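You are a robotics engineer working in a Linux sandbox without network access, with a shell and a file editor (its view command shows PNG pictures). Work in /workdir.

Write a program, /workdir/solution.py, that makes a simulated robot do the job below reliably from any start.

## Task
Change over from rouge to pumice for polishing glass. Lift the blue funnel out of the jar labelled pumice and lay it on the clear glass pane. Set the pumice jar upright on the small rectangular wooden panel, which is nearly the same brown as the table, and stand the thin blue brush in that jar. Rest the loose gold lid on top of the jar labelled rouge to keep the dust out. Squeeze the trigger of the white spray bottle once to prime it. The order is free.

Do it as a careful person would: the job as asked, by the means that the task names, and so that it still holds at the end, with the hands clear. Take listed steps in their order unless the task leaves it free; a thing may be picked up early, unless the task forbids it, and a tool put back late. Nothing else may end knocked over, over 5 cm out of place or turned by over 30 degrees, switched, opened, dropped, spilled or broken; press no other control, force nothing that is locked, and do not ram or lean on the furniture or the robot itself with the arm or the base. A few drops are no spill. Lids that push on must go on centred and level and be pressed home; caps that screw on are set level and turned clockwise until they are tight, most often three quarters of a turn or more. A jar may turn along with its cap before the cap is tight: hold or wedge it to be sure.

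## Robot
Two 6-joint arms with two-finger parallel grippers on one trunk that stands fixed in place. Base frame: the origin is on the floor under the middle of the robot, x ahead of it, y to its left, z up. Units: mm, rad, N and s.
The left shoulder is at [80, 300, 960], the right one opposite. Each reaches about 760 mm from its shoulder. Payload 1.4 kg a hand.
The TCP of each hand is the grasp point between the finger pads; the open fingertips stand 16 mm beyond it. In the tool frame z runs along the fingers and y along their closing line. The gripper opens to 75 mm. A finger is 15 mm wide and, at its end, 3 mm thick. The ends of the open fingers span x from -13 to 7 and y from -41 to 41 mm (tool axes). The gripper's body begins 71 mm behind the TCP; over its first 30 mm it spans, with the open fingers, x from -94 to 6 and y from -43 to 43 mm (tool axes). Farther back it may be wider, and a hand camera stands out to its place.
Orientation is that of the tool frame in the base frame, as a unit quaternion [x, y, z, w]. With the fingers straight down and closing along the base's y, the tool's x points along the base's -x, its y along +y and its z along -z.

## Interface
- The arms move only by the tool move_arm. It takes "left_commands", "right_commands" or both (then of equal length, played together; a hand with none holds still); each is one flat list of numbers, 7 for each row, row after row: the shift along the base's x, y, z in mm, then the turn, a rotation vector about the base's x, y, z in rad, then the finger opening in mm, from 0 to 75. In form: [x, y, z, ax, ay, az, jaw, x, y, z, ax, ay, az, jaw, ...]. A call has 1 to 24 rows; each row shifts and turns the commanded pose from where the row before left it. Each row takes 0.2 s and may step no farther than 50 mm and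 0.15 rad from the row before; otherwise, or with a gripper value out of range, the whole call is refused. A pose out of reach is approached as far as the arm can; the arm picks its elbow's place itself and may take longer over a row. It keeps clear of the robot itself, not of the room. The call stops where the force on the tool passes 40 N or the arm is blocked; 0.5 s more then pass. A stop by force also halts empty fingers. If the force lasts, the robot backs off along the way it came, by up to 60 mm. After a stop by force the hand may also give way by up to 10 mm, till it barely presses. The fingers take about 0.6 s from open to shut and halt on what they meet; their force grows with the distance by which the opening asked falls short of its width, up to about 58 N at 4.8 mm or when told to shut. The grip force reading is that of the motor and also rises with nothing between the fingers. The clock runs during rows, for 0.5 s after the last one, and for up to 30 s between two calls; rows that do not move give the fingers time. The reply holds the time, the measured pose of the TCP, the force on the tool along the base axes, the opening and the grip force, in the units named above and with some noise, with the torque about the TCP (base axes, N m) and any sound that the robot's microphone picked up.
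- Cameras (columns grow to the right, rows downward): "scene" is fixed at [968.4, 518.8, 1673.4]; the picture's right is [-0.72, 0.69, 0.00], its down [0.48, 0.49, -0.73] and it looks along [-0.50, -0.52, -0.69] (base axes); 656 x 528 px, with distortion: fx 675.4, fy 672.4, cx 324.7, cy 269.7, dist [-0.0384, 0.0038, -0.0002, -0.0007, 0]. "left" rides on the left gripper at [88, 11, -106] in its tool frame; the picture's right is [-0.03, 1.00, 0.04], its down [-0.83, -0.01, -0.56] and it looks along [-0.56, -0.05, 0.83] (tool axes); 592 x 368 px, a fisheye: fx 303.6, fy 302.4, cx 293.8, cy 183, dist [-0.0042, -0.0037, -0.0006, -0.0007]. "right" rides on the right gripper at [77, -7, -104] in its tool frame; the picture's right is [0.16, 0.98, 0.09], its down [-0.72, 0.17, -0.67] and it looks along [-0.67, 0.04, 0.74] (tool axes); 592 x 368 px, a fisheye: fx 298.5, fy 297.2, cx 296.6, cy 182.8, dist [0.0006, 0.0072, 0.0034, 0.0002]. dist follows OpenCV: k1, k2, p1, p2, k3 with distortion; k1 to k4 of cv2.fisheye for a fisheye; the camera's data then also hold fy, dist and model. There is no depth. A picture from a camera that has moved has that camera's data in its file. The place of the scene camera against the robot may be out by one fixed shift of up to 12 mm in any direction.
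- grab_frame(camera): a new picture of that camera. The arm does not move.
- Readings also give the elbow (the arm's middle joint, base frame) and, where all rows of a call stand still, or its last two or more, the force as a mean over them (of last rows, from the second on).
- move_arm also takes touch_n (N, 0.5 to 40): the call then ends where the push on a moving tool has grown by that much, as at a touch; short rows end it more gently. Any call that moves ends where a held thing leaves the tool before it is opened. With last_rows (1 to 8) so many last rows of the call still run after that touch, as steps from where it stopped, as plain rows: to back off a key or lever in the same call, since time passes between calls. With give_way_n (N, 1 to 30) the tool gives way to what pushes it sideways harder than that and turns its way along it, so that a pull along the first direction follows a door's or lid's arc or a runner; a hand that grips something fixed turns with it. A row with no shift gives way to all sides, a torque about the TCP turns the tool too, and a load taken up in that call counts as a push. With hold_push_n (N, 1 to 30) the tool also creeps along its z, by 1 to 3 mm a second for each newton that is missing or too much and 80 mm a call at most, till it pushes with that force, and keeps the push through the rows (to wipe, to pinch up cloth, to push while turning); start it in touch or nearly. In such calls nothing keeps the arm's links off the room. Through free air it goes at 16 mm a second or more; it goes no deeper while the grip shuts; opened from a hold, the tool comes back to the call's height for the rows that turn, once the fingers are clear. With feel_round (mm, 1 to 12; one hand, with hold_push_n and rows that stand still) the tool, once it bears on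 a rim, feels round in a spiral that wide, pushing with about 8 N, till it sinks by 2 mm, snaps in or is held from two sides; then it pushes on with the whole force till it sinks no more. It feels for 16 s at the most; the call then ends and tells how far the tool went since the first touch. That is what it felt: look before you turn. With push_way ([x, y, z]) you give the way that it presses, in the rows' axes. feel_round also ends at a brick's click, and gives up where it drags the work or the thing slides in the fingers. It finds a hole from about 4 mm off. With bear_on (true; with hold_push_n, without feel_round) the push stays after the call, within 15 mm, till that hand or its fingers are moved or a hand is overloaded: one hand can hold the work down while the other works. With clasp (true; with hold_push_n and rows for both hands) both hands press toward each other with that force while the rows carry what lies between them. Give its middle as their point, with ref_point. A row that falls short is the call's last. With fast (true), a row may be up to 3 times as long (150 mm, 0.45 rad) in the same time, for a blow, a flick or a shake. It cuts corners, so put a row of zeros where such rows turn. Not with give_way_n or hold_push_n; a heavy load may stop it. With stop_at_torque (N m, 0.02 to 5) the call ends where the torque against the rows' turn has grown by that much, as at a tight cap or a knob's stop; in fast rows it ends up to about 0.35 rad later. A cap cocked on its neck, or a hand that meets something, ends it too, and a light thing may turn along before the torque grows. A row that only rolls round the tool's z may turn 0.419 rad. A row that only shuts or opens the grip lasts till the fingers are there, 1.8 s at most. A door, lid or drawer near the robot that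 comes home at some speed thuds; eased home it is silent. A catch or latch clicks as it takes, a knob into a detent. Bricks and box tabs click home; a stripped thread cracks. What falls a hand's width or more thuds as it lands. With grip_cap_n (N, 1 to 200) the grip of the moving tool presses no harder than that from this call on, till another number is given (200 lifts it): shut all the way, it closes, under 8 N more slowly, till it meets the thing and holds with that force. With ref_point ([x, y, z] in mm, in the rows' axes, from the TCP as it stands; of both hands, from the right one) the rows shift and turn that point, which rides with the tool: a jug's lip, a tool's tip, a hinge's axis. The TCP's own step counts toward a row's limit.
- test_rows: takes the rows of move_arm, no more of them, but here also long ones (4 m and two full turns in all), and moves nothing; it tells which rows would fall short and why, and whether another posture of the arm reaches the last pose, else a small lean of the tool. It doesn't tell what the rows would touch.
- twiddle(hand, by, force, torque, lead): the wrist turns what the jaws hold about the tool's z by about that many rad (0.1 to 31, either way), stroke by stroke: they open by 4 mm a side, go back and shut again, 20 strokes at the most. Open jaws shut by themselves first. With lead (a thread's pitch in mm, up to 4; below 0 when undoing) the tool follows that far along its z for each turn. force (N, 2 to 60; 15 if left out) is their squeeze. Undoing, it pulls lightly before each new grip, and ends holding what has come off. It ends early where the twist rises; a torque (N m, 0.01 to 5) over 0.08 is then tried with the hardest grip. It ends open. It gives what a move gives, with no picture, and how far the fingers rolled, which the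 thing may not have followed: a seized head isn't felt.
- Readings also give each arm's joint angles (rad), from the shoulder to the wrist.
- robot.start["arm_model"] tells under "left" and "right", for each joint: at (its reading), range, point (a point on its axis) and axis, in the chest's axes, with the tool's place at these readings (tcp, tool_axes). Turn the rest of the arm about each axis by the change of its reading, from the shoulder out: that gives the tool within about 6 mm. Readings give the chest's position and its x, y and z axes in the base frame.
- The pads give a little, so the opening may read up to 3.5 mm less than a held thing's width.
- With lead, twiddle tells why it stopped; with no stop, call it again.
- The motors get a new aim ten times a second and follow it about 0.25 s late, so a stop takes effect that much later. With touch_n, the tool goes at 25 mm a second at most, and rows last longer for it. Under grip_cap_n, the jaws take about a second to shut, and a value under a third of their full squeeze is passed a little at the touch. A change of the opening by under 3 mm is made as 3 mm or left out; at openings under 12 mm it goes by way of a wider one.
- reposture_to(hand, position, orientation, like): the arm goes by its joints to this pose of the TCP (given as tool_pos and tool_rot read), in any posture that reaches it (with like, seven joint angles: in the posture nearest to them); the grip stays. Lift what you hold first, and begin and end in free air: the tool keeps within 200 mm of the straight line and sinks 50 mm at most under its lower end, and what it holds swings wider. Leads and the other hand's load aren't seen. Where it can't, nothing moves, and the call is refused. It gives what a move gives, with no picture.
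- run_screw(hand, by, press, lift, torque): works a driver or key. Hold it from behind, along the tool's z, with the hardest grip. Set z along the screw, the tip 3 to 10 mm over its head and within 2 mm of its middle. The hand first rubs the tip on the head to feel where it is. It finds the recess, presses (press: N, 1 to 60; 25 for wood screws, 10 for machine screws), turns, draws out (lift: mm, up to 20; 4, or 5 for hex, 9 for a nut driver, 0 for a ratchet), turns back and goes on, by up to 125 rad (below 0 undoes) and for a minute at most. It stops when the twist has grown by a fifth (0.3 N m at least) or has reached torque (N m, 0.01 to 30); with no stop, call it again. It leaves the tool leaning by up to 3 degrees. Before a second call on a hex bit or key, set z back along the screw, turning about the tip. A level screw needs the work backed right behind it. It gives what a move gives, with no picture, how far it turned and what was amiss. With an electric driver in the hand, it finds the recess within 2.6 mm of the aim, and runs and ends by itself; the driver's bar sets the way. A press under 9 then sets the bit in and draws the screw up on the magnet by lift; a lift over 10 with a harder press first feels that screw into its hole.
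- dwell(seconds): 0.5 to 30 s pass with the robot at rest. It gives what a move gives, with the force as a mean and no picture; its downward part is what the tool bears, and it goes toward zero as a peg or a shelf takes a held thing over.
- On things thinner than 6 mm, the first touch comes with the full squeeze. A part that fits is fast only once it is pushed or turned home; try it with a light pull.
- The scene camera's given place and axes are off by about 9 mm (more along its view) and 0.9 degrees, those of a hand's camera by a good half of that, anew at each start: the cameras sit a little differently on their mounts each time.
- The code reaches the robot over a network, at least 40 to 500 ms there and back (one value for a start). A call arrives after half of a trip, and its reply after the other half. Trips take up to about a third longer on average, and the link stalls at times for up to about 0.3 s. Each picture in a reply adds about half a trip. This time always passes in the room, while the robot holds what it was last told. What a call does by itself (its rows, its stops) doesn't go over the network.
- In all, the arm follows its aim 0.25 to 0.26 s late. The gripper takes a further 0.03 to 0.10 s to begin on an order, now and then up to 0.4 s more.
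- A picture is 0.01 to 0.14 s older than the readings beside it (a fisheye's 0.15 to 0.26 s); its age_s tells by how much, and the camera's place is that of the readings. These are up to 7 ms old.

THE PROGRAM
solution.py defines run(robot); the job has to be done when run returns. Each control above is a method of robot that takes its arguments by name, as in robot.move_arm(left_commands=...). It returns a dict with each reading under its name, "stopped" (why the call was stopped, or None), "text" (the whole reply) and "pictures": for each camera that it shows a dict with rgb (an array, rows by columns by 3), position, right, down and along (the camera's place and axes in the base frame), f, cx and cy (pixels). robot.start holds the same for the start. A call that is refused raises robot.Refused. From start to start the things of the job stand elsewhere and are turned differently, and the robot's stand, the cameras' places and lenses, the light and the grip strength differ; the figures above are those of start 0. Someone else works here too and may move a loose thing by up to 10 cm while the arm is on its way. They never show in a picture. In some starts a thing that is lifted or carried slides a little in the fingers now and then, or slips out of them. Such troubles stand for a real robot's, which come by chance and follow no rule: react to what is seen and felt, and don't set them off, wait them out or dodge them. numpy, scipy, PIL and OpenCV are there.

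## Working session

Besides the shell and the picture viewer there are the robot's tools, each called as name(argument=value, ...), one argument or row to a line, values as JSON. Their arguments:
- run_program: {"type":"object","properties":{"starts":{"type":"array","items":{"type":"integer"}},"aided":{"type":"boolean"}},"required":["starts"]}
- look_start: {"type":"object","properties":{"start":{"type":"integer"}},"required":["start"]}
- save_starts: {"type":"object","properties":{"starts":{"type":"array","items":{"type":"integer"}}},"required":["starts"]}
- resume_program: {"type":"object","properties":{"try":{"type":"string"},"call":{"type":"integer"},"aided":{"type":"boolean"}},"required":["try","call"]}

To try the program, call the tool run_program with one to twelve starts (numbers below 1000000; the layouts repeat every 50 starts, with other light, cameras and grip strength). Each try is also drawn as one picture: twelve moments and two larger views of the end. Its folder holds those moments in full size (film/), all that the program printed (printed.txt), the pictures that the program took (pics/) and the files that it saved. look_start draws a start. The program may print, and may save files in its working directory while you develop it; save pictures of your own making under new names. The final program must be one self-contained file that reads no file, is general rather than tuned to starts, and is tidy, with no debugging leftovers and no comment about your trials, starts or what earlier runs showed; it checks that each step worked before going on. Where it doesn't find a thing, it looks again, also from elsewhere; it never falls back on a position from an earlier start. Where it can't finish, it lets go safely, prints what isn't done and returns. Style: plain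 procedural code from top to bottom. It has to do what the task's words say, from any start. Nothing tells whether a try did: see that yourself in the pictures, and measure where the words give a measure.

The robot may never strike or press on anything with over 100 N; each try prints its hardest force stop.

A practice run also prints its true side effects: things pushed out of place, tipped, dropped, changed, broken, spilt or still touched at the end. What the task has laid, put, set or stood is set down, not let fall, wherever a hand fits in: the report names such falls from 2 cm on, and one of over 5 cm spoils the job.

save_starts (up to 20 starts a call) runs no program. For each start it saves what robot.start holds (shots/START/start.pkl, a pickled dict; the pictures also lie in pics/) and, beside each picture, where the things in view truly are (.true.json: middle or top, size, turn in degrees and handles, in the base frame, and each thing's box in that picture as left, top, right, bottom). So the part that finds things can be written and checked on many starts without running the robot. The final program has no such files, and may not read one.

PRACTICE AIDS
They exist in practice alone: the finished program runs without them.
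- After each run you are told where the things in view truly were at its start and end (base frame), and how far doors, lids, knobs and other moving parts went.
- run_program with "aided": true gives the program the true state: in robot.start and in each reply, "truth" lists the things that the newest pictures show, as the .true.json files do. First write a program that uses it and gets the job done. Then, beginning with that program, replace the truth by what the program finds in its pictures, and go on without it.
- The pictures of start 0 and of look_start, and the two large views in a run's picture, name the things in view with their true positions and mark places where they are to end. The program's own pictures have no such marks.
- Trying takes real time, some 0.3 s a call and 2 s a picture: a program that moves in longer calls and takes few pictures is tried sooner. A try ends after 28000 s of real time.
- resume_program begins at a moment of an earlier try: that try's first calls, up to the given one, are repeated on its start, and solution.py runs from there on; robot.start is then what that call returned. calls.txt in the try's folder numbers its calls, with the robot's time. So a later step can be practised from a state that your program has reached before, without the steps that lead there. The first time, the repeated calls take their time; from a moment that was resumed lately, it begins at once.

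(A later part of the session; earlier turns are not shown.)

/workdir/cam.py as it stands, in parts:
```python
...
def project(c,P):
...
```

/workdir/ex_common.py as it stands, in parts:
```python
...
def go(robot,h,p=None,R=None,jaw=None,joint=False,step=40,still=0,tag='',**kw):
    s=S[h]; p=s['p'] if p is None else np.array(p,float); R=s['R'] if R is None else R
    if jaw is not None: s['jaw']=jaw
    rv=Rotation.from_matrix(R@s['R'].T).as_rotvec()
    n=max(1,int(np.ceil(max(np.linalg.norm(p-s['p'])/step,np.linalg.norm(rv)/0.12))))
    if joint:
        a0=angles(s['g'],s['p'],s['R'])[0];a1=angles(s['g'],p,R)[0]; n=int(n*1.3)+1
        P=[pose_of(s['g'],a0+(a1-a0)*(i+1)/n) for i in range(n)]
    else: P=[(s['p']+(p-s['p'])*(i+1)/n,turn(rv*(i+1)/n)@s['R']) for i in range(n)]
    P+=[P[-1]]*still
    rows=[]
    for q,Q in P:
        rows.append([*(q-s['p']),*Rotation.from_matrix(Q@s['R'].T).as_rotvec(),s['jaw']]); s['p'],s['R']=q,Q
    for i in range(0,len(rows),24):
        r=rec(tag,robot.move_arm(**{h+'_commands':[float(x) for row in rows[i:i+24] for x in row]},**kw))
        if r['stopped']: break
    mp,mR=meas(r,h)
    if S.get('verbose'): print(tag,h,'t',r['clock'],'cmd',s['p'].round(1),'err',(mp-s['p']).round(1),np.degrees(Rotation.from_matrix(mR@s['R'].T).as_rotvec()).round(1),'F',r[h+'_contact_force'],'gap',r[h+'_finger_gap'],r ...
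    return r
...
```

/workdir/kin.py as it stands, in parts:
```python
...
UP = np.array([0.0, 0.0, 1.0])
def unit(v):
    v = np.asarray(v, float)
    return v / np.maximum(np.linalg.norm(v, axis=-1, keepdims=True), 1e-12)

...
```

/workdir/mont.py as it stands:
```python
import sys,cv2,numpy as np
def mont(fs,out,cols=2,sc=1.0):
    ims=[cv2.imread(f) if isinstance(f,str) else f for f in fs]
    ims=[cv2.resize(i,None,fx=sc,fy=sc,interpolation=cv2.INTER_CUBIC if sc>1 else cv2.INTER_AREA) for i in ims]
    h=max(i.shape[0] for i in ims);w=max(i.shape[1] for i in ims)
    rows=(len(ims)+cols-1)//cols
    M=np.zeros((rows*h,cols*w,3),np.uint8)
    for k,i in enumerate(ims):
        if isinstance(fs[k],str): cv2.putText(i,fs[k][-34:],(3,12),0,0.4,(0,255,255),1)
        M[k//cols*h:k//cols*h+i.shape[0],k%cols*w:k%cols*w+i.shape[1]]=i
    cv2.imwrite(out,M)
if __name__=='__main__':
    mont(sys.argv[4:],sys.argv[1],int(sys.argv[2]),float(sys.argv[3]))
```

run_program(
  starts=[1,2,3,4,5,6,9,13],
  aided=true,
)

```text
start 1: the program ran to its end; ended at 58 s after 48 calls; force stops 0; side effects: none; picture: runs/004_start1/film.png
truly, at the start (base frame, mm): spray bottle trigger middle [547.0, -173.0, 1102.0], turned to -0.0 degrees (shut 0.0, open 20.0); funnel middle [544.0, 49.0, 966.0], turned -96.0 degrees; spare glass pane middle [698.0, 145.0, 880.0], turned -9.0 degrees; jar of pumice middle [545.0, 59.0, 916.0], turned -96.0 degrees; spare floor panel middle [521.0, 193.0, 882.0], turned -81.0 degrees; art brush middle [420.0, 175.0, 882.0], turned -104.0 degrees; lid middle [402.0, -210.0, 885.0], turned -78.0 degrees; jar of rouge middle [463.0, -90.0, 916.0], turned -126.0 degrees; spares drawer middle [599.0, 466.0, 738.0], slid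 to 0.0 (shut 0.0, open 330.0); open tin of wax middle [528.0, 625.0, 887.0], turned -96.0 degrees; spray bottle middle [566.0, -205.0, 1012.0], turned -59.0 degrees; rubber stamp middle [616.0, -311.0, 916.0], turned -117.0 degrees
truly, at the end (base frame, mm): spray bottle trigger middle [547.0, -173.0, 1102.0], turned to -0.0 degrees (shut 0.0, open 20.0); funnel middle [544.0, 49.0, 966.0], turned -96.0 degrees; spare glass pane middle [698.0, 145.0, 880.0], turned -9.0 degrees; spare floor panel middle [521.0, 193.0, 882.0], turned -81.0 degrees; art brush middle [420.0, 175.0, 882.0], turned -104.0 degrees; lid middle [402.0, -210.0, 885.0], turned -78.0 degrees; jar of rouge middle [463.0, -90.0, 916.0], turned -126.0 degrees; spray bottle middle [566.0, -205.0, 1012.0], turned -59.0 degrees; cloth drawer middle [539.0, -71.0, 738.0], slid to 0.0 (shut 0.0, open 330.0); spares drawer middle [599.0, 466.0, 738.0], slid to 0.0 (shut 0.0, open 330.0); sponge middle [699.0, -115.0, 893.0]; rubber stamp middle [616.0, -311.0, 916.0], turned -117.0 degrees; paint brush middle [820.0, 331.0, 886.0], turned -101.0 degrees; brass tally middle [822.0, 41.0, 883.0], turned -54.0 degrees; brass tally middle [838.0, 81.0, 883.0], turned -119.0 degrees; brass tally middle [854.0, 121.0, 883.0], turned -162.0 degrees
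truly, parts that move: spray bottle trigger turns from 0 (shut) to 20 (open) degrees: -0 at the start, -0 to -0 on the way, -0 at the end; spares drawer slides from 0 (shut) to 330 (open) mm: 0 at the start, 0 to 0 on the way, 0 at the end; cloth drawer slides from 0 (shut) to 330 (open) mm: 0 at the start, 0 to 0 on the way, 0 at the end; stop button slides from 0 (shut) to 4 (open) mm: -0 at the start, -0 to -0 on the way, -0 at the end; speed dial turns from 0 (shut) to 90 (open) degrees: 0 at the start, 0 to 0 on the way, 0 at the end; start button slides from 0 (shut) to 4 (open) mm: -0 at the start, -0 to -0 on the way, -0 at the end; mains switch turns from 0 (shut) to 48 (open) degrees: 48 at the start, 48 to 48 on the way, 48 at the end; zero button slides from 0 (shut) to 4 (open) mm: -0 at the start, -0 to -0 on the way, -0 at the end
no pose brush1

start 2: the program ran to its end; ended at 69 s after 47 calls; force stops 0; side effects: none; picture: runs/004_start2/film.png
truly, at the start (base frame, mm): spray bottle trigger middle [598.0, -191.0, 1097.0], turned to -0.0 degrees (shut 0.0, open 20.0); funnel middle [586.0, 75.0, 960.0], turned -92.0 degrees; spare glass pane middle [788.0, 102.0, 874.0], turned -90.0 degrees; jar of pumice middle [586.0, 85.0, 911.0], turned -92.0 degrees; spare floor panel middle [670.0, 275.0, 877.0], turned -33.0 degrees; art brush middle [453.0, 329.0, 877.0], turned 104.0 degrees; lid middle [463.0, -184.0, 879.0], turned -69.0 degrees; jar of rouge middle [554.0, -46.0, 911.0], turned 82.0 degrees; spray bottle middle [587.0, -226.0, 1007.0], turned -107.0 degrees; spares drawer middle [608.0, 494.0, 733.0], slid to 0.0 (shut 0.0, open 330.0); open tin of wax middle [526.0, 647.0, 882.0], turned -92.0 degrees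; cloth drawer middle [590.0, -46.0, 733.0], slid to 0.0 (shut 0.0, open 330.0); sponge middle [674.0, -71.0, 888.0]
truly, at the end (base frame, mm): spray bottle trigger middle [598.0, -191.0, 1097.0], turned to -0.0 degrees (shut 0.0, open 20.0); funnel middle [586.0, 75.0, 960.0], turned -92.0 degrees; spare glass pane middle [788.0, 102.0, 874.0], turned -90.0 degrees; spare floor panel middle [670.0, 275.0, 877.0], turned -33.0 degrees; art brush middle [453.0, 329.0, 877.0], turned 104.0 degrees; lid middle [463.0, -184.0, 879.0], turned -69.0 degrees; jar of rouge middle [554.0, -46.0, 911.0], turned 82.0 degrees; spares drawer middle [608.0, 494.0, 733.0], slid to 0.0 (shut 0.0, open 330.0); spray bottle middle [587.0, -226.0, 1007.0], turned -107.0 degrees; open tin of wax middle [526.0, 647.0, 882.0], turned -92.0 degrees; brass title plate middle [733.0, 560.0, 874.0], turned -95.0 degrees; paint brush middle [861.0, 377.0, 880.0], turned -93.0 degrees; sponge middle [674.0, -71.0, 888.0]; cloth drawer middle [590.0, -46.0, 733.0], slid to 0.0 (shut 0.0, open 330.0)
truly, parts that move: spray bottle trigger turns from 0 (shut) to 20 (open) degrees: -0 at the start, -0 to -0 on the way, -0 at the end; spares drawer slides from 0 (shut) to 330 (open) mm: 0 at the start, 0 to 0 on the way, 0 at the end; cloth drawer slides from 0 (shut) to 330 (open) mm: 0 at the start, 0 to 0 on the way, 0 at the end; stop button slides from 0 (shut) to 4 (open) mm: -0 at the start, -0 to -0 on the way, -0 at the end; speed dial turns from 0 (shut) to 90 (open) degrees: 0 at the start, 0 to 0 on the way, 0 at the end; start button slides from 0 (shut) to 4 (open) mm: -0 at the start, -0 to -0 on the way, -0 at the end; mains switch turns from 0 (shut) to 48 (open) degrees: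 48 at the start, 48 to 48 on the way, 48 at the end; drill clutch switch turns from 0 (shut) to 48 (open) degrees: -0 at the start, -0 to -0 on the way, -0 at the end

start 3: the program ran to its end; ended at 64 s after 47 calls; force stops 0; side effects: none; picture: runs/004_start3/film.png
truly, at the start (base frame, mm): spray bottle trigger middle [526.0, 16.0, 1113.0], turned to -0.0 degrees (shut 0.0, open 20.0); funnel middle [605.0, 251.0, 976.0], turned -95.0 degrees; spare glass pane middle [830.0, 272.0, 890.0], turned -103.0 degrees; jar of pumice middle [606.0, 261.0, 927.0], turned -95.0 degrees; spare floor panel middle [675.0, 513.0, 893.0], turned -59.0 degrees; art brush middle [588.0, 417.0, 893.0], turned 171.0 degrees; lid middle [450.0, -6.0, 895.0], turned -55.0 degrees; jar of rouge middle [462.0, 172.0, 927.0], turned -117.0 degrees; rubber stamp middle [616.0, -137.0, 927.0], turned -47.0 degrees; cloth drawer middle [603.0, 131.0, 749.0], slid to 0.0 (shut 0.0, open 330.0); spray bottle middle [538.0, -19.0, 1023.0], turned -71.0 degrees
truly, at the end (base frame, mm): spray bottle trigger middle [526.0, 16.0, 1113.0], turned to -0.0 degrees (shut 0.0, open 20.0); funnel middle [605.0, 251.0, 976.0], turned -95.0 degrees; spare glass pane middle [830.0, 272.0, 890.0], turned -103.0 degrees; jar of pumice middle [606.0, 261.0, 927.0], turned -95.0 degrees; spare floor panel middle [675.0, 513.0, 893.0], turned -59.0 degrees; art brush middle [678.0, 396.0, 893.0], turned 172.0 degrees; lid middle [450.0, -6.0, 895.0], turned -55.0 degrees; jar of rouge middle [462.0, 172.0, 927.0], turned -117.0 degrees; spray bottle middle [538.0, -19.0, 1023.0], turned -71.0 degrees; spares drawer middle [649.0, 669.0, 749.0], slid to 0.0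 (shut 0.0, open 330.0); paint brush middle [892.0, 542.0, 896.0], turned -119.0 degrees; cloth drawer middle [603.0, 131.0, 749.0], slid to 0.0 (shut 0.0, open 330.0); brass title plate middle [776.0, 728.0, 890.0], turned -98.0 degrees; rubber stamp middle [616.0, -137.0, 927.0], turned -47.0 degrees; open tin of wax middle [574.0, 825.0, 898.0], turned -95.0 degrees; lid of the wax tin middle [968.0, 395.0, 892.0], turned -63.0 degrees
truly, parts that move: spray bottle trigger turns from 0 (shut) to 20 (open) degrees: -0 at the start, -0 to -0 on the way, -0 at the end; cloth drawer slides from 0 (shut) to 330 (open) mm: 0 at the start, 0 to 0 on the way, 0 at the end; speed dial turns from 0 (shut) to 90 (open) degrees: 0 at the start, 0 to 0 on the way, 0 at the end; zero button slides from 0 (shut) to 4 (open) mm: -0 at the start, -0 to -0 on the way, -0 at the end; mains switch turns from 0 (shut) to 48 (open) degrees: 48 at the start, 48 to 48 on the way, 48 at the end; start button slides from 0 (shut) to 4 (open) mm: -0 at the start, -0 to -0 on the way, -0 at the end; stop button slides from 0 (shut) to 4 (open) mm: -0 at the start, -0 to -0 on the way, -0 at the end; drill clutch switch turns from 0 (shut) to 48 (open) degrees: -0 at the start, -0 to -0 on the way, -0 at the end

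start 4: the program ran to its end; ended at 58 s after 48 calls; force stops 0; side effects: none; picture: runs/004_start4/film.png
truly, at the start (base frame, mm): spray bottle trigger middle [636.0, -224.0, 1114.0], turned to -0.0 degrees (shut 0.0, open 20.0); funnel middle [598.0, 61.0, 977.0], turned -92.0 degrees; spare glass pane middle [794.0, 70.0, 891.0], turned -148.0 degrees; jar of pumice middle [599.0, 71.0, 928.0], turned -92.0 degrees; spare floor panel middle [719.0, 251.0, 894.0], turned 103.0 degrees; art brush middle [503.0, 171.0, 894.0], turned 3.0 degrees; lid middle [457.0, -206.0, 896.0], turned -129.0 degrees; jar of rouge middle [461.0, -91.0, 928.0], turned -116.0 degrees; spray bottle middle [608.0, -247.0, 1024.0], turned -141.0 degrees; rubber stamp middle [633.0, -342.0, 928.0], turned -59.0 degrees; spares drawer middle [624.0, 480.0, 750.0], slid to 0.0 (shut 0.0, open 330.0); cloth drawer middle [601.0, -59.0, 750.0], slid to 0.0 (shut 0.0, open 330.0); open tin of wax middle [543.0, 634.0, 899.0], turned -92.0 degrees
truly, at the end (base frame, mm): spray bottle trigger middle [636.0, -224.0, 1114.0], turned to -0.0 degrees (shut 0.0, open 20.0); funnel middle [598.0, 61.0, 977.0], turned -92.0 degrees; spare glass pane middle [794.0, 70.0, 891.0], turned -148.0 degrees; spare floor panel middle [719.0, 251.0, 894.0], turned 103.0 degrees; art brush middle [503.0, 171.0, 894.0], turned 3.0 degrees; lid middle [457.0, -206.0, 896.0], turned -129.0 degrees; jar of rouge middle [461.0, -91.0, 928.0], turned -116.0 degrees; cloth drawer middle [601.0, -59.0, 750.0], slid to 0.0 (shut 0.0, open 330.0); sponge middle [725.0, -85.0, 905.0]; spray bottle middle [608.0, -247.0, 1024.0], turned -141.0 degrees; spares drawer middle [624.0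, 480.0, 750.0], slid to 0.0 (shut 0.0, open 330.0); paint brush middle [856.0, 398.0, 897.0], turned -76.0 degrees; rubber stamp middle [633.0, -342.0, 928.0], turned -59.0 degrees
truly, parts that move: spray bottle trigger turns from 0 (shut) to 20 (open) degrees: -0 at the start, -0 to -0 on the way, -0 at the end; spares drawer slides from 0 (shut) to 330 (open) mm: 0 at the start, 0 to 0 on the way, 0 at the end; cloth drawer slides from 0 (shut) to 330 (open) mm: 0 at the start, 0 to 0 on the way, 0 at the end; stop button slides from 0 (shut) to 4 (open) mm: -0 at the start, -0 to -0 on the way, -0 at the end; start button slides from 0 (shut) to 4 (open) mm: -0 at the start, -0 to -0 on the way, -0 at the end; speed dial turns from 0 (shut) to 90 (open) degrees: 0 at the start, 0 to 0 on the way, 0 at the end; mains switch turns from 0 (shut) to 48 (open) degrees: 48 at the start, 48 to 48 on the way, 48 at the end; zero button slides from 0 (shut) to 4 (open) mm: -0 at the start, -0 to -0 on the way, -0 at the end

start 5: the program ran to its end; ended at 55 s after 47 calls; force stops 0; side effects: none; picture: runs/004_start5/film.png
truly, at the start (base frame, mm): spray bottle trigger middle [552.0, -160.0, 1104.0], turned to -0.0 degrees (shut 0.0, open 20.0); funnel middle [505.0, 41.0, 967.0], turned -86.0 degrees; spare glass pane middle [703.0, 137.0, 881.0], turned 117.0 degrees; jar of pumice middle [505.0, 51.0, 918.0], turned -86.0 degrees; spare floor panel middle [512.0, 323.0, 884.0], turned 90.0 degrees; art brush middle [387.0, 251.0, 884.0], turned 70.0 degrees; lid middle [408.0, -251.0, 886.0], turned -67.0 degrees; jar of rouge middle [403.0, -114.0, 918.0], turned -26.0 degrees; open tin of wax middle [386.0, 604.0, 889.0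], turned -86.0 degrees; spray bottle middle [568.0, -193.0, 1014.0], turned -64.0 degrees; rubber stamp middle [627.0, -382.0, 918.0], turned -135.0 degrees; cloth drawer middle [522.0, -78.0, 740.0], slid to 0.0 (shut 0.0, open 330.0); spares drawer middle [484.0, 460.0, 740.0], slid to 0.0 (shut 0.0, open 330.0); brass title plate middle [601.0, 539.0, 881.0], turned -89.0 degrees; sponge middle [708.0, -160.0, 895.0]; index card middle [725.0, -395.0, 880.0], turned -86.0 degrees
truly, at the end (base frame, mm): spray bottle trigger middle [552.0, -160.0, 1104.0], turned to -0.0 degrees (shut 0.0, open 20.0); funnel middle [505.0, 41.0, 967.0], turned -86.0 degrees; spare glass pane middle [703.0, 137.0, 881.0], turned 117.0 degrees; spare floor panel middle [512.0, 323.0, 884.0], turned 90.0 degrees; art brush middle [387.0, 251.0, 884.0], turned 70.0 degrees; lid middle [408.0, -251.0, 886.0], turned -67.0 degrees; jar of rouge middle [403.0, -114.0, 918.0], turned -26.0 degrees; spares drawer middle [484.0, 460.0, 740.0], slid to 0.0 (shut 0.0, open 330.0); paint brush middle [676.0, 384.0, 887.0], turned -96.0 degrees; spray bottle middle [568.0, -193.0, 1014.0], turned -64.0 degrees; open tin of wax middle [386.0, 604.0, 889.0], turned -86.0 degrees; brass title plate middle [601.0, 539.0, 881.0], turned -89.0 degrees; cloth drawer middle [522.0, -78.0, 740.0], slid to 0.0 (shut 0.0, open 330.0)
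truly, parts that move: spray bottle trigger turns from 0 (shut) to 20 (open) degrees: -0 at the start, -0 to -0 on the way, -0 at the end; cloth drawer slides from 0 (shut) to 330 (open) mm: 0 at the start, 0 to 0 on the way, 0 at the end; spares drawer slides from 0 (shut) to 330 (open) mm: 0 at the start, 0 to 0 on the way, 0 at the end; stop button slides from 0 (shut) to 4 (open) mm: -0 at the start, -0 to -0 on the way, -0 at the end; speed dial turns from 0 (shut) to 90 (open) degrees: 0 at the start, 0 to 0 on the way, 0 at the end; start button slides from 0 (shut) to 4 (open) mm: -0 at the start, -0 to -0 on the way, -0 at the end; mains switch turns from 0 (shut) to 48 (open) degrees: 48 at the start, 48 to 48 on the way, 48 at the end; zero button slides from 0 (shut) to 4 (open) mm: -0 at the start, -0 to -0 on the way, -0 at the end

start 6: the program ran to its end; ended at 71 s after 44 calls; force stops 0; side effects: none; picture: runs/004_start6/film.png
truly, at the start (base frame, mm): spray bottle trigger middle [658.0, -291.0, 1108.0], turned to -0.0 degrees (shut 0.0, open 20.0); funnel middle [591.0, -4.0, 971.0], turned -94.0 degrees; spare glass pane middle [744.0, -45.0, 885.0], turned -178.0 degrees; jar of pumice middle [592.0, 6.0, 921.0], turned -94.0 degrees; spare floor panel middle [644.0, 185.0, 887.0], turned -166.0 degrees; art brush middle [506.0, 77.0, 887.0], turned 73.0 degrees; lid middle [441.0, -270.0, 890.0], turned -115.0 degrees; jar of rouge middle [579.0, -148.0, 921.0], turned 50.0 degrees; spares drawer middle [629.0, 414.0, 744.0], slid to 0.0 (shut 0.0, open 330.0); open tin of wax middle [553.0, 570.0, 892.0], turned -94.0 degrees; spray bottle middle [629.0, -314.0, 1017.0], turned -142.0 degrees; rubber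 stamp middle [641.0, -424.0, 921.0], turned -106.0 degrees; cloth drawer middle [590.0, -125.0, 744.0], slid to 0.0 (shut 0.0, open 330.0); brass title plate middle [756.0, 475.0, 885.0], turned -97.0 degrees; paint brush middle [810.0, 270.0, 891.0], turned -96.0 degrees
truly, at the end (base frame, mm): spray bottle trigger middle [658.0, -291.0, 1108.0], turned to -0.0 degrees (shut 0.0, open 20.0); funnel middle [591.0, -4.0, 971.0], turned -94.0 degrees; spare glass pane middle [744.0, -45.0, 885.0], turned -178.0 degrees; spare floor panel middle [644.0, 185.0, 887.0], turned -166.0 degrees; art brush middle [506.0, 77.0, 887.0], turned 73.0 degrees; lid middle [441.0, -270.0, 890.0], turned -115.0 degrees; jar of rouge middle [579.0, -148.0, 921.0], turned 50.0 degrees; paint brush middle [810.0, 270.0, 891.0], turned -96.0 degrees; spares drawer middle [629.0, 414.0, 744.0], slid to 0.0 (shut 0.0, open 330.0); brass title plate middle [756.0, 475.0, 885.0], turned -97.0 degrees; spray bottle middle [629.0, -314.0, 1017.0], turned -142.0 degrees; open tin of wax middle [553.0, 570.0, 892.0], turned -94.0 degrees; lid of the wax tin middle [941.0, 143.0, 886.0], turned -127.0 degrees; cloth drawer middle [590.0, -125.0, 744.0], slid to 0.0 (shut 0.0, open 330.0)
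truly, parts that move: spray bottle trigger turns from 0 (shut) to 20 (open) degrees: -0 at the start, -0 to -0 on the way, -0 at the end; spares drawer slides from 0 (shut) to 330 (open) mm: 0 at the start, 0 to 0 on the way, 0 at the end; cloth drawer slides from 0 (shut) to 330 (open) mm: 0 at the start, 0 to 0 on the way, 0 at the end; speed dial turns from 0 (shut) to 90 (open) degrees: 0 at the start, 0 to 0 on the way, 0 at the end; start button slides from 0 (shut) to 4 (open) mm: -0 at the start, -0 to -0 on the way, -0 at the end; mains switch turns from 0 (shut) to 48 (open) degrees: 48 at the start, 48 to 48 on the way, 48 at the end; stop button slides from 0 (shut) to 4 (open) mm: -0 at the start, -0 to -0 on the way, -0 at the end; drill clutch switch turns from 0 (shut) to 48 (open) degrees: -0 at the start, -0 to -0 on the way, -0 at the end
no pose brush1
no pose brush2

start 9: the program ran to its end; ended at 62 s after 50 calls; force stops 0; side effects: none; picture: runs/004_start9/film.png
truly, at the start (base frame, mm): spray bottle trigger middle [515.0, -196.0, 1105.0], turned to -0.0 degrees (shut 0.0, open 20.0); funnel middle [541.0, 29.0, 968.0], turned -93.0 degrees; spare glass pane middle [726.0, 51.0, 882.0], turned -43.0 degrees; jar of pumice middle [542.0, 39.0, 919.0], turned -93.0 degrees; spare floor panel middle [610.0, 229.0, 885.0], turned -58.0 degrees; art brush middle [432.0, 172.0, 885.0], turned 83.0 degrees; lid middle [414.0, -228.0, 887.0], turned -58.0 degrees; jar of rouge middle [438.0, -148.0, 919.0], turned 18.0 degrees; spray bottle middle [498.0, -228.0, 1015.0], turned -118.0 degrees; rubber stamp middle [563.0, -382.0, 919.0], turned -99.0 degrees; spares drawer middle [570.0, 448.0, 741.0], slid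 to 0.0 (shut 0.0, open 330.0); cloth drawer middle [543.0, -91.0, 741.0], slid to 0.0 (shut 0.0, open 330.0); open tin of wax middle [490.0, 602.0, 890.0], turned -93.0 degrees; sponge middle [681.0, -208.0, 896.0]; index card middle [706.0, -430.0, 881.0], turned -93.0 degrees; brass title plate middle [695.0, 512.0, 882.0], turned -96.0 degrees
truly, at the end (base frame, mm): spray bottle trigger middle [515.0, -196.0, 1105.0], turned to -0.0 degrees (shut 0.0, open 20.0); funnel middle [541.0, 29.0, 968.0], turned -93.0 degrees; spare glass pane middle [726.0, 51.0, 882.0], turned -43.0 degrees; spare floor panel middle [610.0, 229.0, 885.0], turned -58.0 degrees; art brush middle [432.0, 172.0, 885.0], turned 83.0 degrees; lid middle [414.0, -228.0, 887.0], turned -58.0 degrees; jar of rouge middle [438.0, -148.0, 919.0], turned 18.0 degrees; spray bottle middle [498.0, -228.0, 1015.0], turned -118.0 degrees; cloth drawer middle [543.0, -91.0, 741.0], slid to 0.0 (shut 0.0, open 330.0); spares drawer middle [570.0, 448.0, 741.0], slid to 0.0 (shut 0.0, open 330.0); rubber stamp middle [563.0, -382.0, 919.0], turned -99.0 degrees; brass title plate middle [695.0, 512.0, 882.0], turned -96.0 degrees; open tin of wax middle [490.0, 602.0, 890.0], turned -93.0 degrees; paint brush middle [821.0, 384.0, 888.0], turned -95.0 degrees
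truly, parts that move: spray bottle trigger turns from 0 (shut) to 20 (open) degrees: -0 at the start, -0 to -0 on the way, -0 at the end; spares drawer slides from 0 (shut) to 330 (open) mm: 0 at the start, 0 to 0 on the way, 0 at the end; cloth drawer slides from 0 (shut) to 330 (open) mm: 0 at the start, 0 to 0 on the way, 0 at the end; stop button slides from 0 (shut) to 4 (open) mm: -0 at the start, -0 to -0 on the way, -0 at the end; start button slides from 0 (shut) to 4 (open) mm: -0 at the start, -0 to -0 on the way, -0 at the end; mains switch turns from 0 (shut) to 48 (open) degrees: 48 at the start, 48 to 48 on the way, 48 at the end; speed dial turns from 0 (shut) to 90 (open) degrees: 0 at the start, 0 to 0 on the way, 0 at the end

start 13: the program ran to its end; ended at 68 s after 46 calls; force stops 0; side effects: none; picture: runs/004_start13/film.png
truly, at the start (base frame, mm): spray bottle trigger middle [599.0, -289.0, 1106.0], turned to -0.0 degrees (shut 0.0, open 20.0); funnel middle [573.0, 2.0, 970.0], turned -90.0 degrees; spare glass pane middle [759.0, 146.0, 884.0], turned -103.0 degrees; jar of pumice middle [573.0, 12.0, 920.0], turned -90.0 degrees; spare floor panel middle [626.0, 269.0, 886.0], turned -154.0 degrees; art brush middle [435.0, 143.0, 886.0], turned -104.0 degrees; lid middle [466.0, -265.0, 889.0], turned -140.0 degrees; jar of rouge middle [458.0, -27.0, 920.0], turned 155.0 degrees; spray bottle middle [615.0, -322.0, 1016.0], turned -64.0 degrees; spares drawer middle [579.0, 422.0, 742.0], slid to 0.0 (shut 0.0, open 330.0); open tin of wax middle [490.0, 571.0, 891.0], turned -90.0 degrees; cloth drawer middle [581.0, -118.0, 742.0], slid to 0.0 (shut 0.0, open 330.0); rubber stamp middle [670.0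, -440.0, 920.0], turned -105.0 degrees; sponge middle [690.0, -126.0, 897.0]; brass title plate middle [700.0, 492.0, 884.0], turned -93.0 degrees
truly, at the end (base frame, mm): spray bottle trigger middle [599.0, -289.0, 1106.0], turned to -0.0 degrees (shut 0.0, open 20.0); funnel middle [573.0, 2.0, 970.0], turned -90.0 degrees; spare glass pane middle [759.0, 146.0, 884.0], turned -103.0 degrees; spare floor panel middle [626.0, 269.0, 886.0], turned -154.0 degrees; art brush middle [435.0, 143.0, 886.0], turned -104.0 degrees; lid middle [466.0, -265.0, 889.0], turned -140.0 degrees; jar of rouge middle [458.0, -27.0, 920.0], turned 155.0 degrees; cloth drawer middle [581.0, -118.0, 742.0], slid to 0.0 (shut 0.0, open 330.0); spares drawer middle [579.0, 422.0, 742.0], slid to 0.0 (shut 0.0, open 330.0); sponge middle [690.0, -126.0, 897.0]; spray bottle middle [615.0, -322.0, 1016.0], turned -64.0 degrees; paint brush middle [812.0, 354.0, 889.0], turned -94.0 degrees; open tin of wax middle [490.0, 571.0, 891.0], turned -90.0 degrees; brass title plate middle [700.0, 492.0, 884.0], turned -93.0 degrees
truly, parts that move: spray bottle trigger turns from 0 (shut) to 20 (open) degrees: -0 at the start, -0 to -0 on the way, -0 at the end; spares drawer slides from 0 (shut) to 330 (open) mm: 0 at the start, 0 to 0 on the way, 0 at the end; cloth drawer slides from 0 (shut) to 330 (open) mm: 0 at the start, 0 to 0 on the way, 0 at the end; stop button slides from 0 (shut) to 4 (open) mm: -0 at the start, -0 to -0 on the way, -0 at the end; start button slides from 0 (shut) to 4 (open) mm: -0 at the start, -0 to -0 on the way, -0 at the end; speed dial turns from 0 (shut) to 90 (open) degrees: 0 at the start, 0 to 0 on the way, 0 at the end; mains switch turns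 from 0 (shut) to 48 (open) degrees: 48 at the start, 48 to 48 on the way, 48 at the end; zero button slides from 0 (shut) to 4 (open) mm: -0 at the start, -0 to -0 on the way, -0 at the end
no pose brush1
```

```bash
cd /workdir && cat > data.py <<'E'
import pickle,glob
from cam import *
def load(d):
    """-> list of (tag, camera name, picture, last readings, truth so far)"""
    L=pickle.load(open(d+'/log.pkl','rb')); T={}; out=[]; last=None
    for tag,cmd,r in L:
        for t in r.get('truth') or []: T[t['name']]=t
        if 'left_tool_pos' in r: last=r
        for h,c in (r.get('pictures') or {}).items(): out.append((tag.replace('pic ',''),h,c,last,dict(T)))
    return out
E
python3 - <<'E'
from data import *
from mont import mont
ims=[]
for s,tag in ((1,'s1'),(2,'rouge2'),(3,'lid2'),(5,'bottle1'),(13,'s0')):
    D=load(f'runs/004_start{s}')
    c=[d for d in D if d[0]==tag][0][2]
    L=np.log(cv2.GaussianBlur(c['rgb'].astype(np.float32),(0,0),0.7)+12)
    ims.append(c['rgb'][::-1,::-1,::-1].copy())
    for x in (L[...,1]-L[...,0],L[...,2]-L[...,1]):
        ims.append(cv2.cvtColor(np.clip(150+x*170,0,255).astype(np.uint8)[::-1,::-1],cv2.COLOR_GRAY2BGR))
mont(ims,'v/a.png',3)
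E
```

```text
(no output)
```

View /workdir/v/a.png

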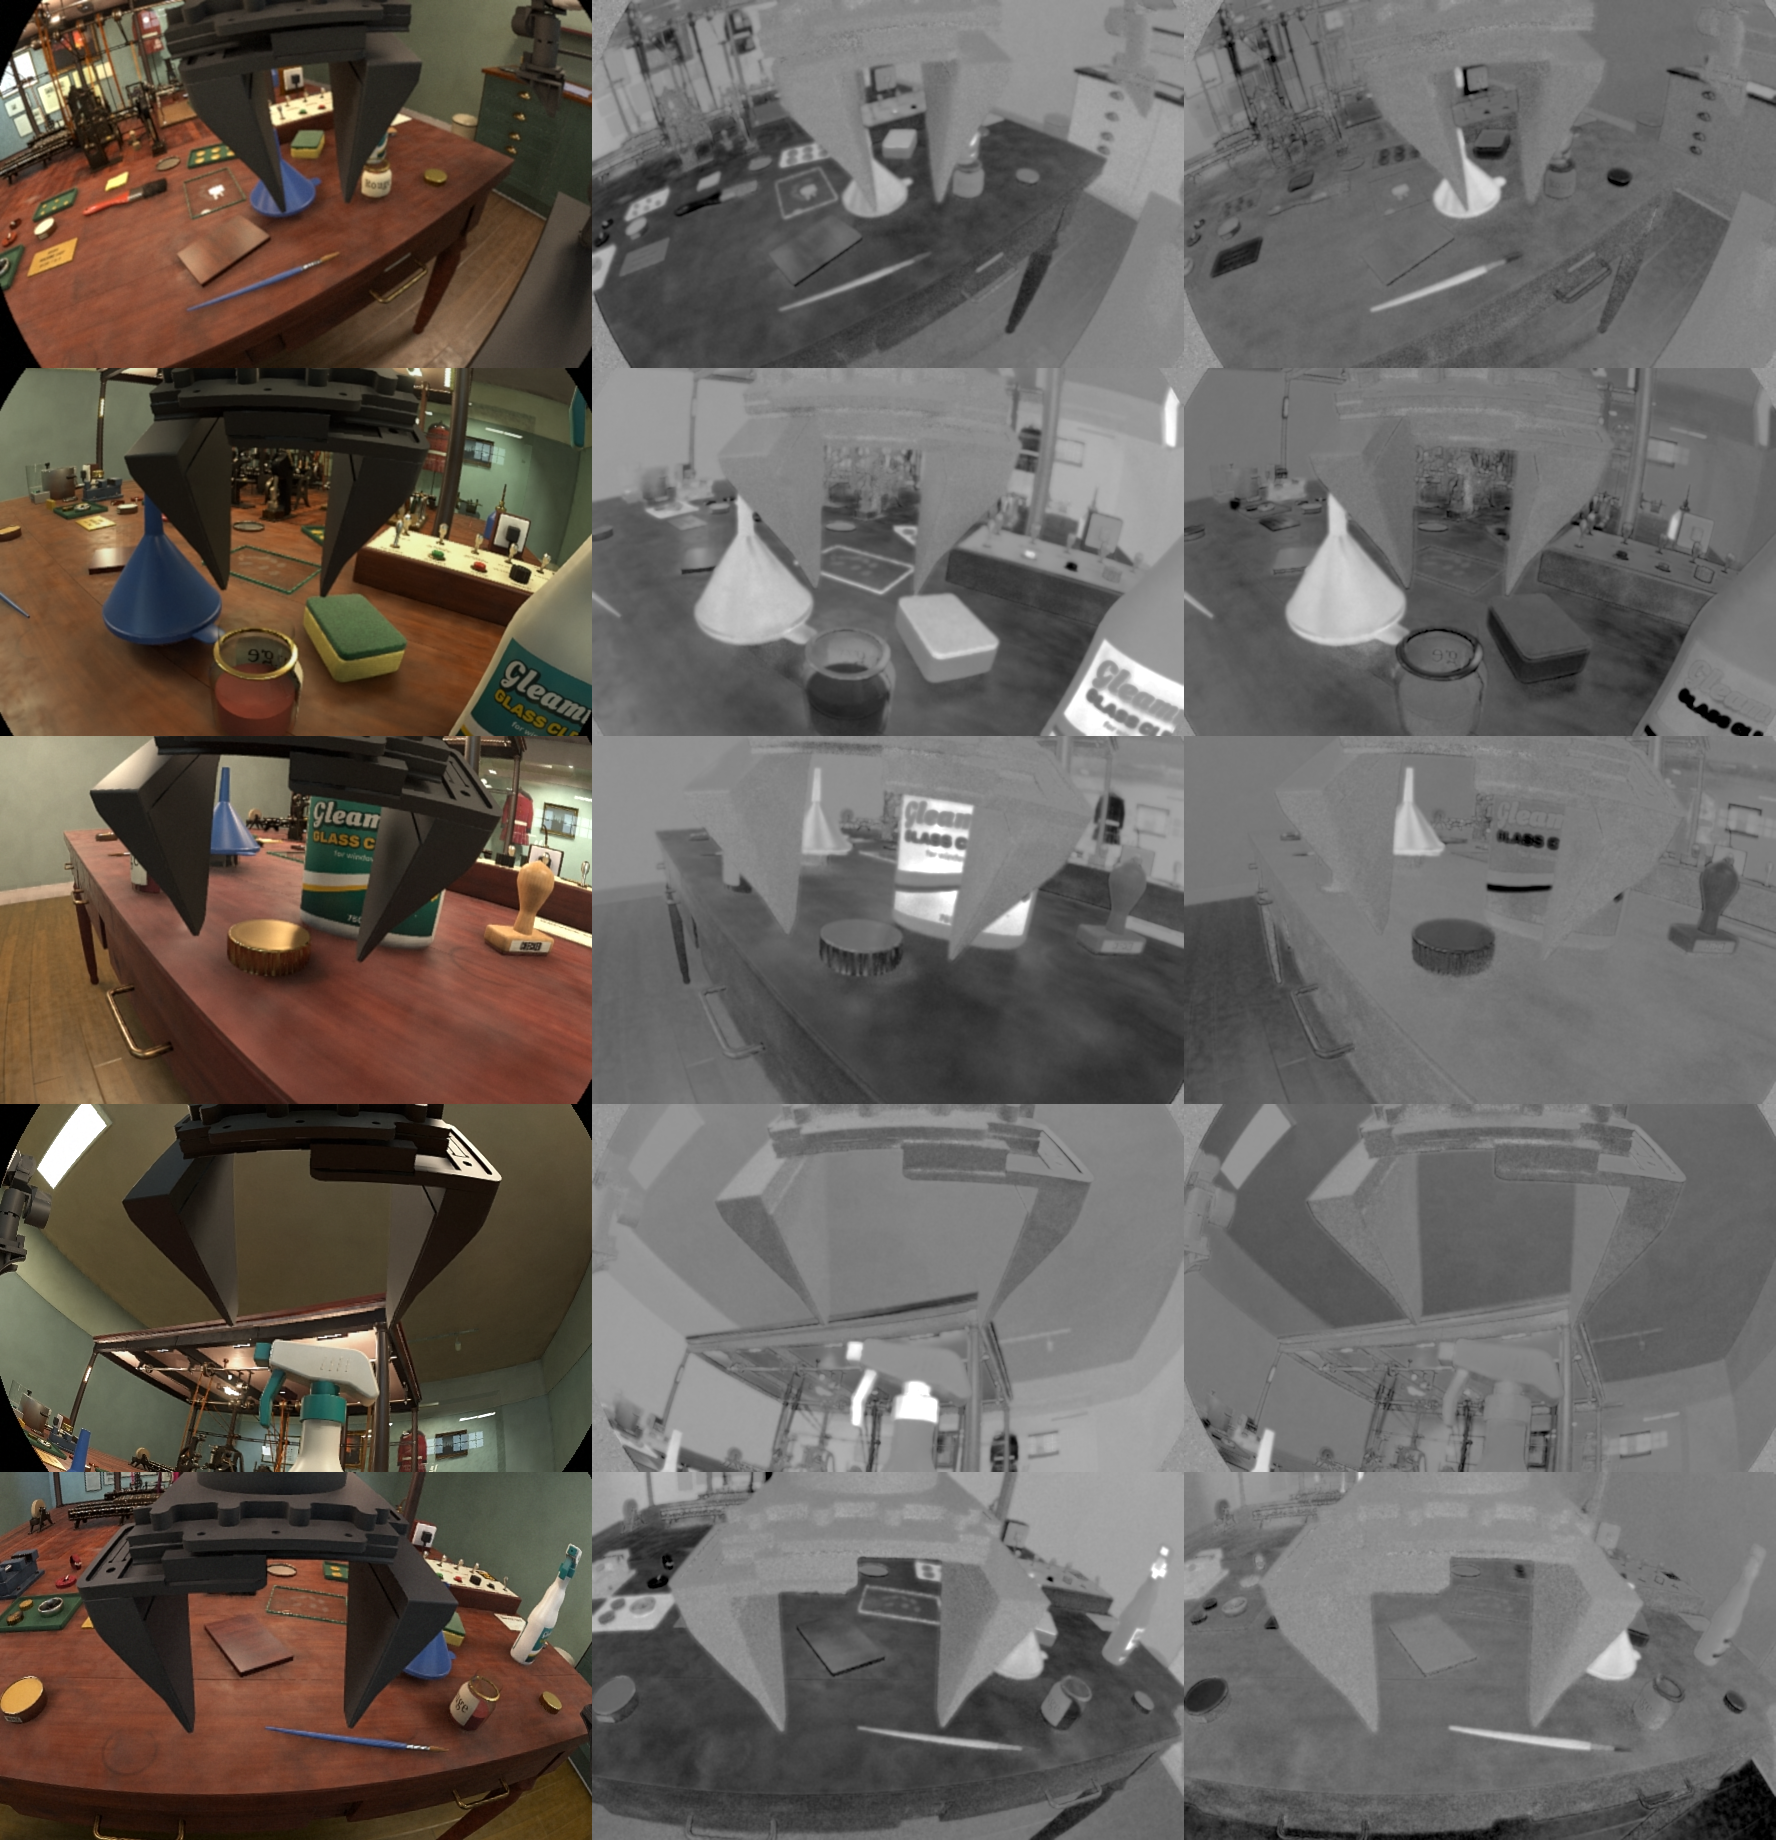

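```bash
cd /workdir && cat >> data.py <<'E'
def rect(c,o,ex,ey,xr,yr,s=5,grid=10):
    """picture mapped on a plane, ey up, with a mm grid"""
    xs=np.arange(xr[0],xr[1],1/s); ys=np.arange(yr[1],yr[0],-1/s)
    P=np.array(o)+xs[None,:,None]*np.array(ex)+ys[:,None,None]*np.array(ey)
    u=project(c,P).astype(np.float32)
    im=cv2.remap(c['rgb'][...,::-1],u[...,0],u[...,1],cv2.INTER_CUBIC); im=(255*(im/255)**0.65).astype(np.uint8)
    for x in range(int(np.ceil(xr[0]/grid))*grid,xr[1],grid):
        for y in range(int(np.ceil(yr[0]/grid))*grid,yr[1],grid):
            cv2.drawMarker(im,(int((x-xr[0])*s),int((yr[1]-y)*s)),(0,255,255),0,4)
        cv2.putText(im,str(x),(int((x-xr[0])*s)-8,10),0,0.35,(0,255,0))
    for y in range(int(np.ceil(yr[0]/grid))*grid,yr[1],grid): cv2.putText(im,str(y),(0,int((yr[1]-y)*s)+4),0,0.35,(0,255,0))
    return im
def tool(r,h): return np.array(r[h+'_tool_pos']),Rotation.from_quat(r[h+'_tool_rot']).as_matrix()
E
python3 - <<'E'
from data import *
from mont import mont
ims=[]
D=load('runs/003_start0')
tag,h,c,r,T=[d for d in D if d[0]=='bottle'][2]
b=T['spray bottle']; a=np.radians(b['yaw']+180); ex=[np.cos(a),np.sin(a),0]
ims.append(rect(c,[*b['centre'][:2],880],ex,UP,(-60,70),(170,290)))
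tag,h,c,r,T=[d for d in D if d[0]=='funnel'][1]
p,R=tool(r,h); ims.append(rect(c,[572,-8,905],R[:,1],UP,(-80,80),(-10,140),4))
tag,h,c,r,T=[d for d in D if d[0]=='lid touch'][0]
p,R=tool(r,h); d=unit(np.array([519,-156,0])-c['position']*[1,1,0]); ims.append(rect(c,[519,-156,880],np.cross(UP,d),UP,(-45,85),(-20,100),5))
for s in (2,4):
    tag,h,c,r,T=[d for d in load(f'runs/004_start{s}') if d[0]=='s0'][0]
    p,R=tool(r,h); ims.append(rect(c,p+R[:,0]*6,R[:,1],R[:,2],(-80,80),(-90,40),4))
tag,h,c,r,T=[d for d in load(f'runs/004_start5') if d[0]=='bottle0'][0]
b=T['spray bottle']; a=np.radians(b['yaw']+180); ex=[np.cos(a),np.sin(a),0]
ims.append(rect(c,[*b['centre'][:2],879],ex,UP,(-120,120),(-10,290),2,20))
mont(ims,'v/a.png',3)
E
```

```text
(no output)
```

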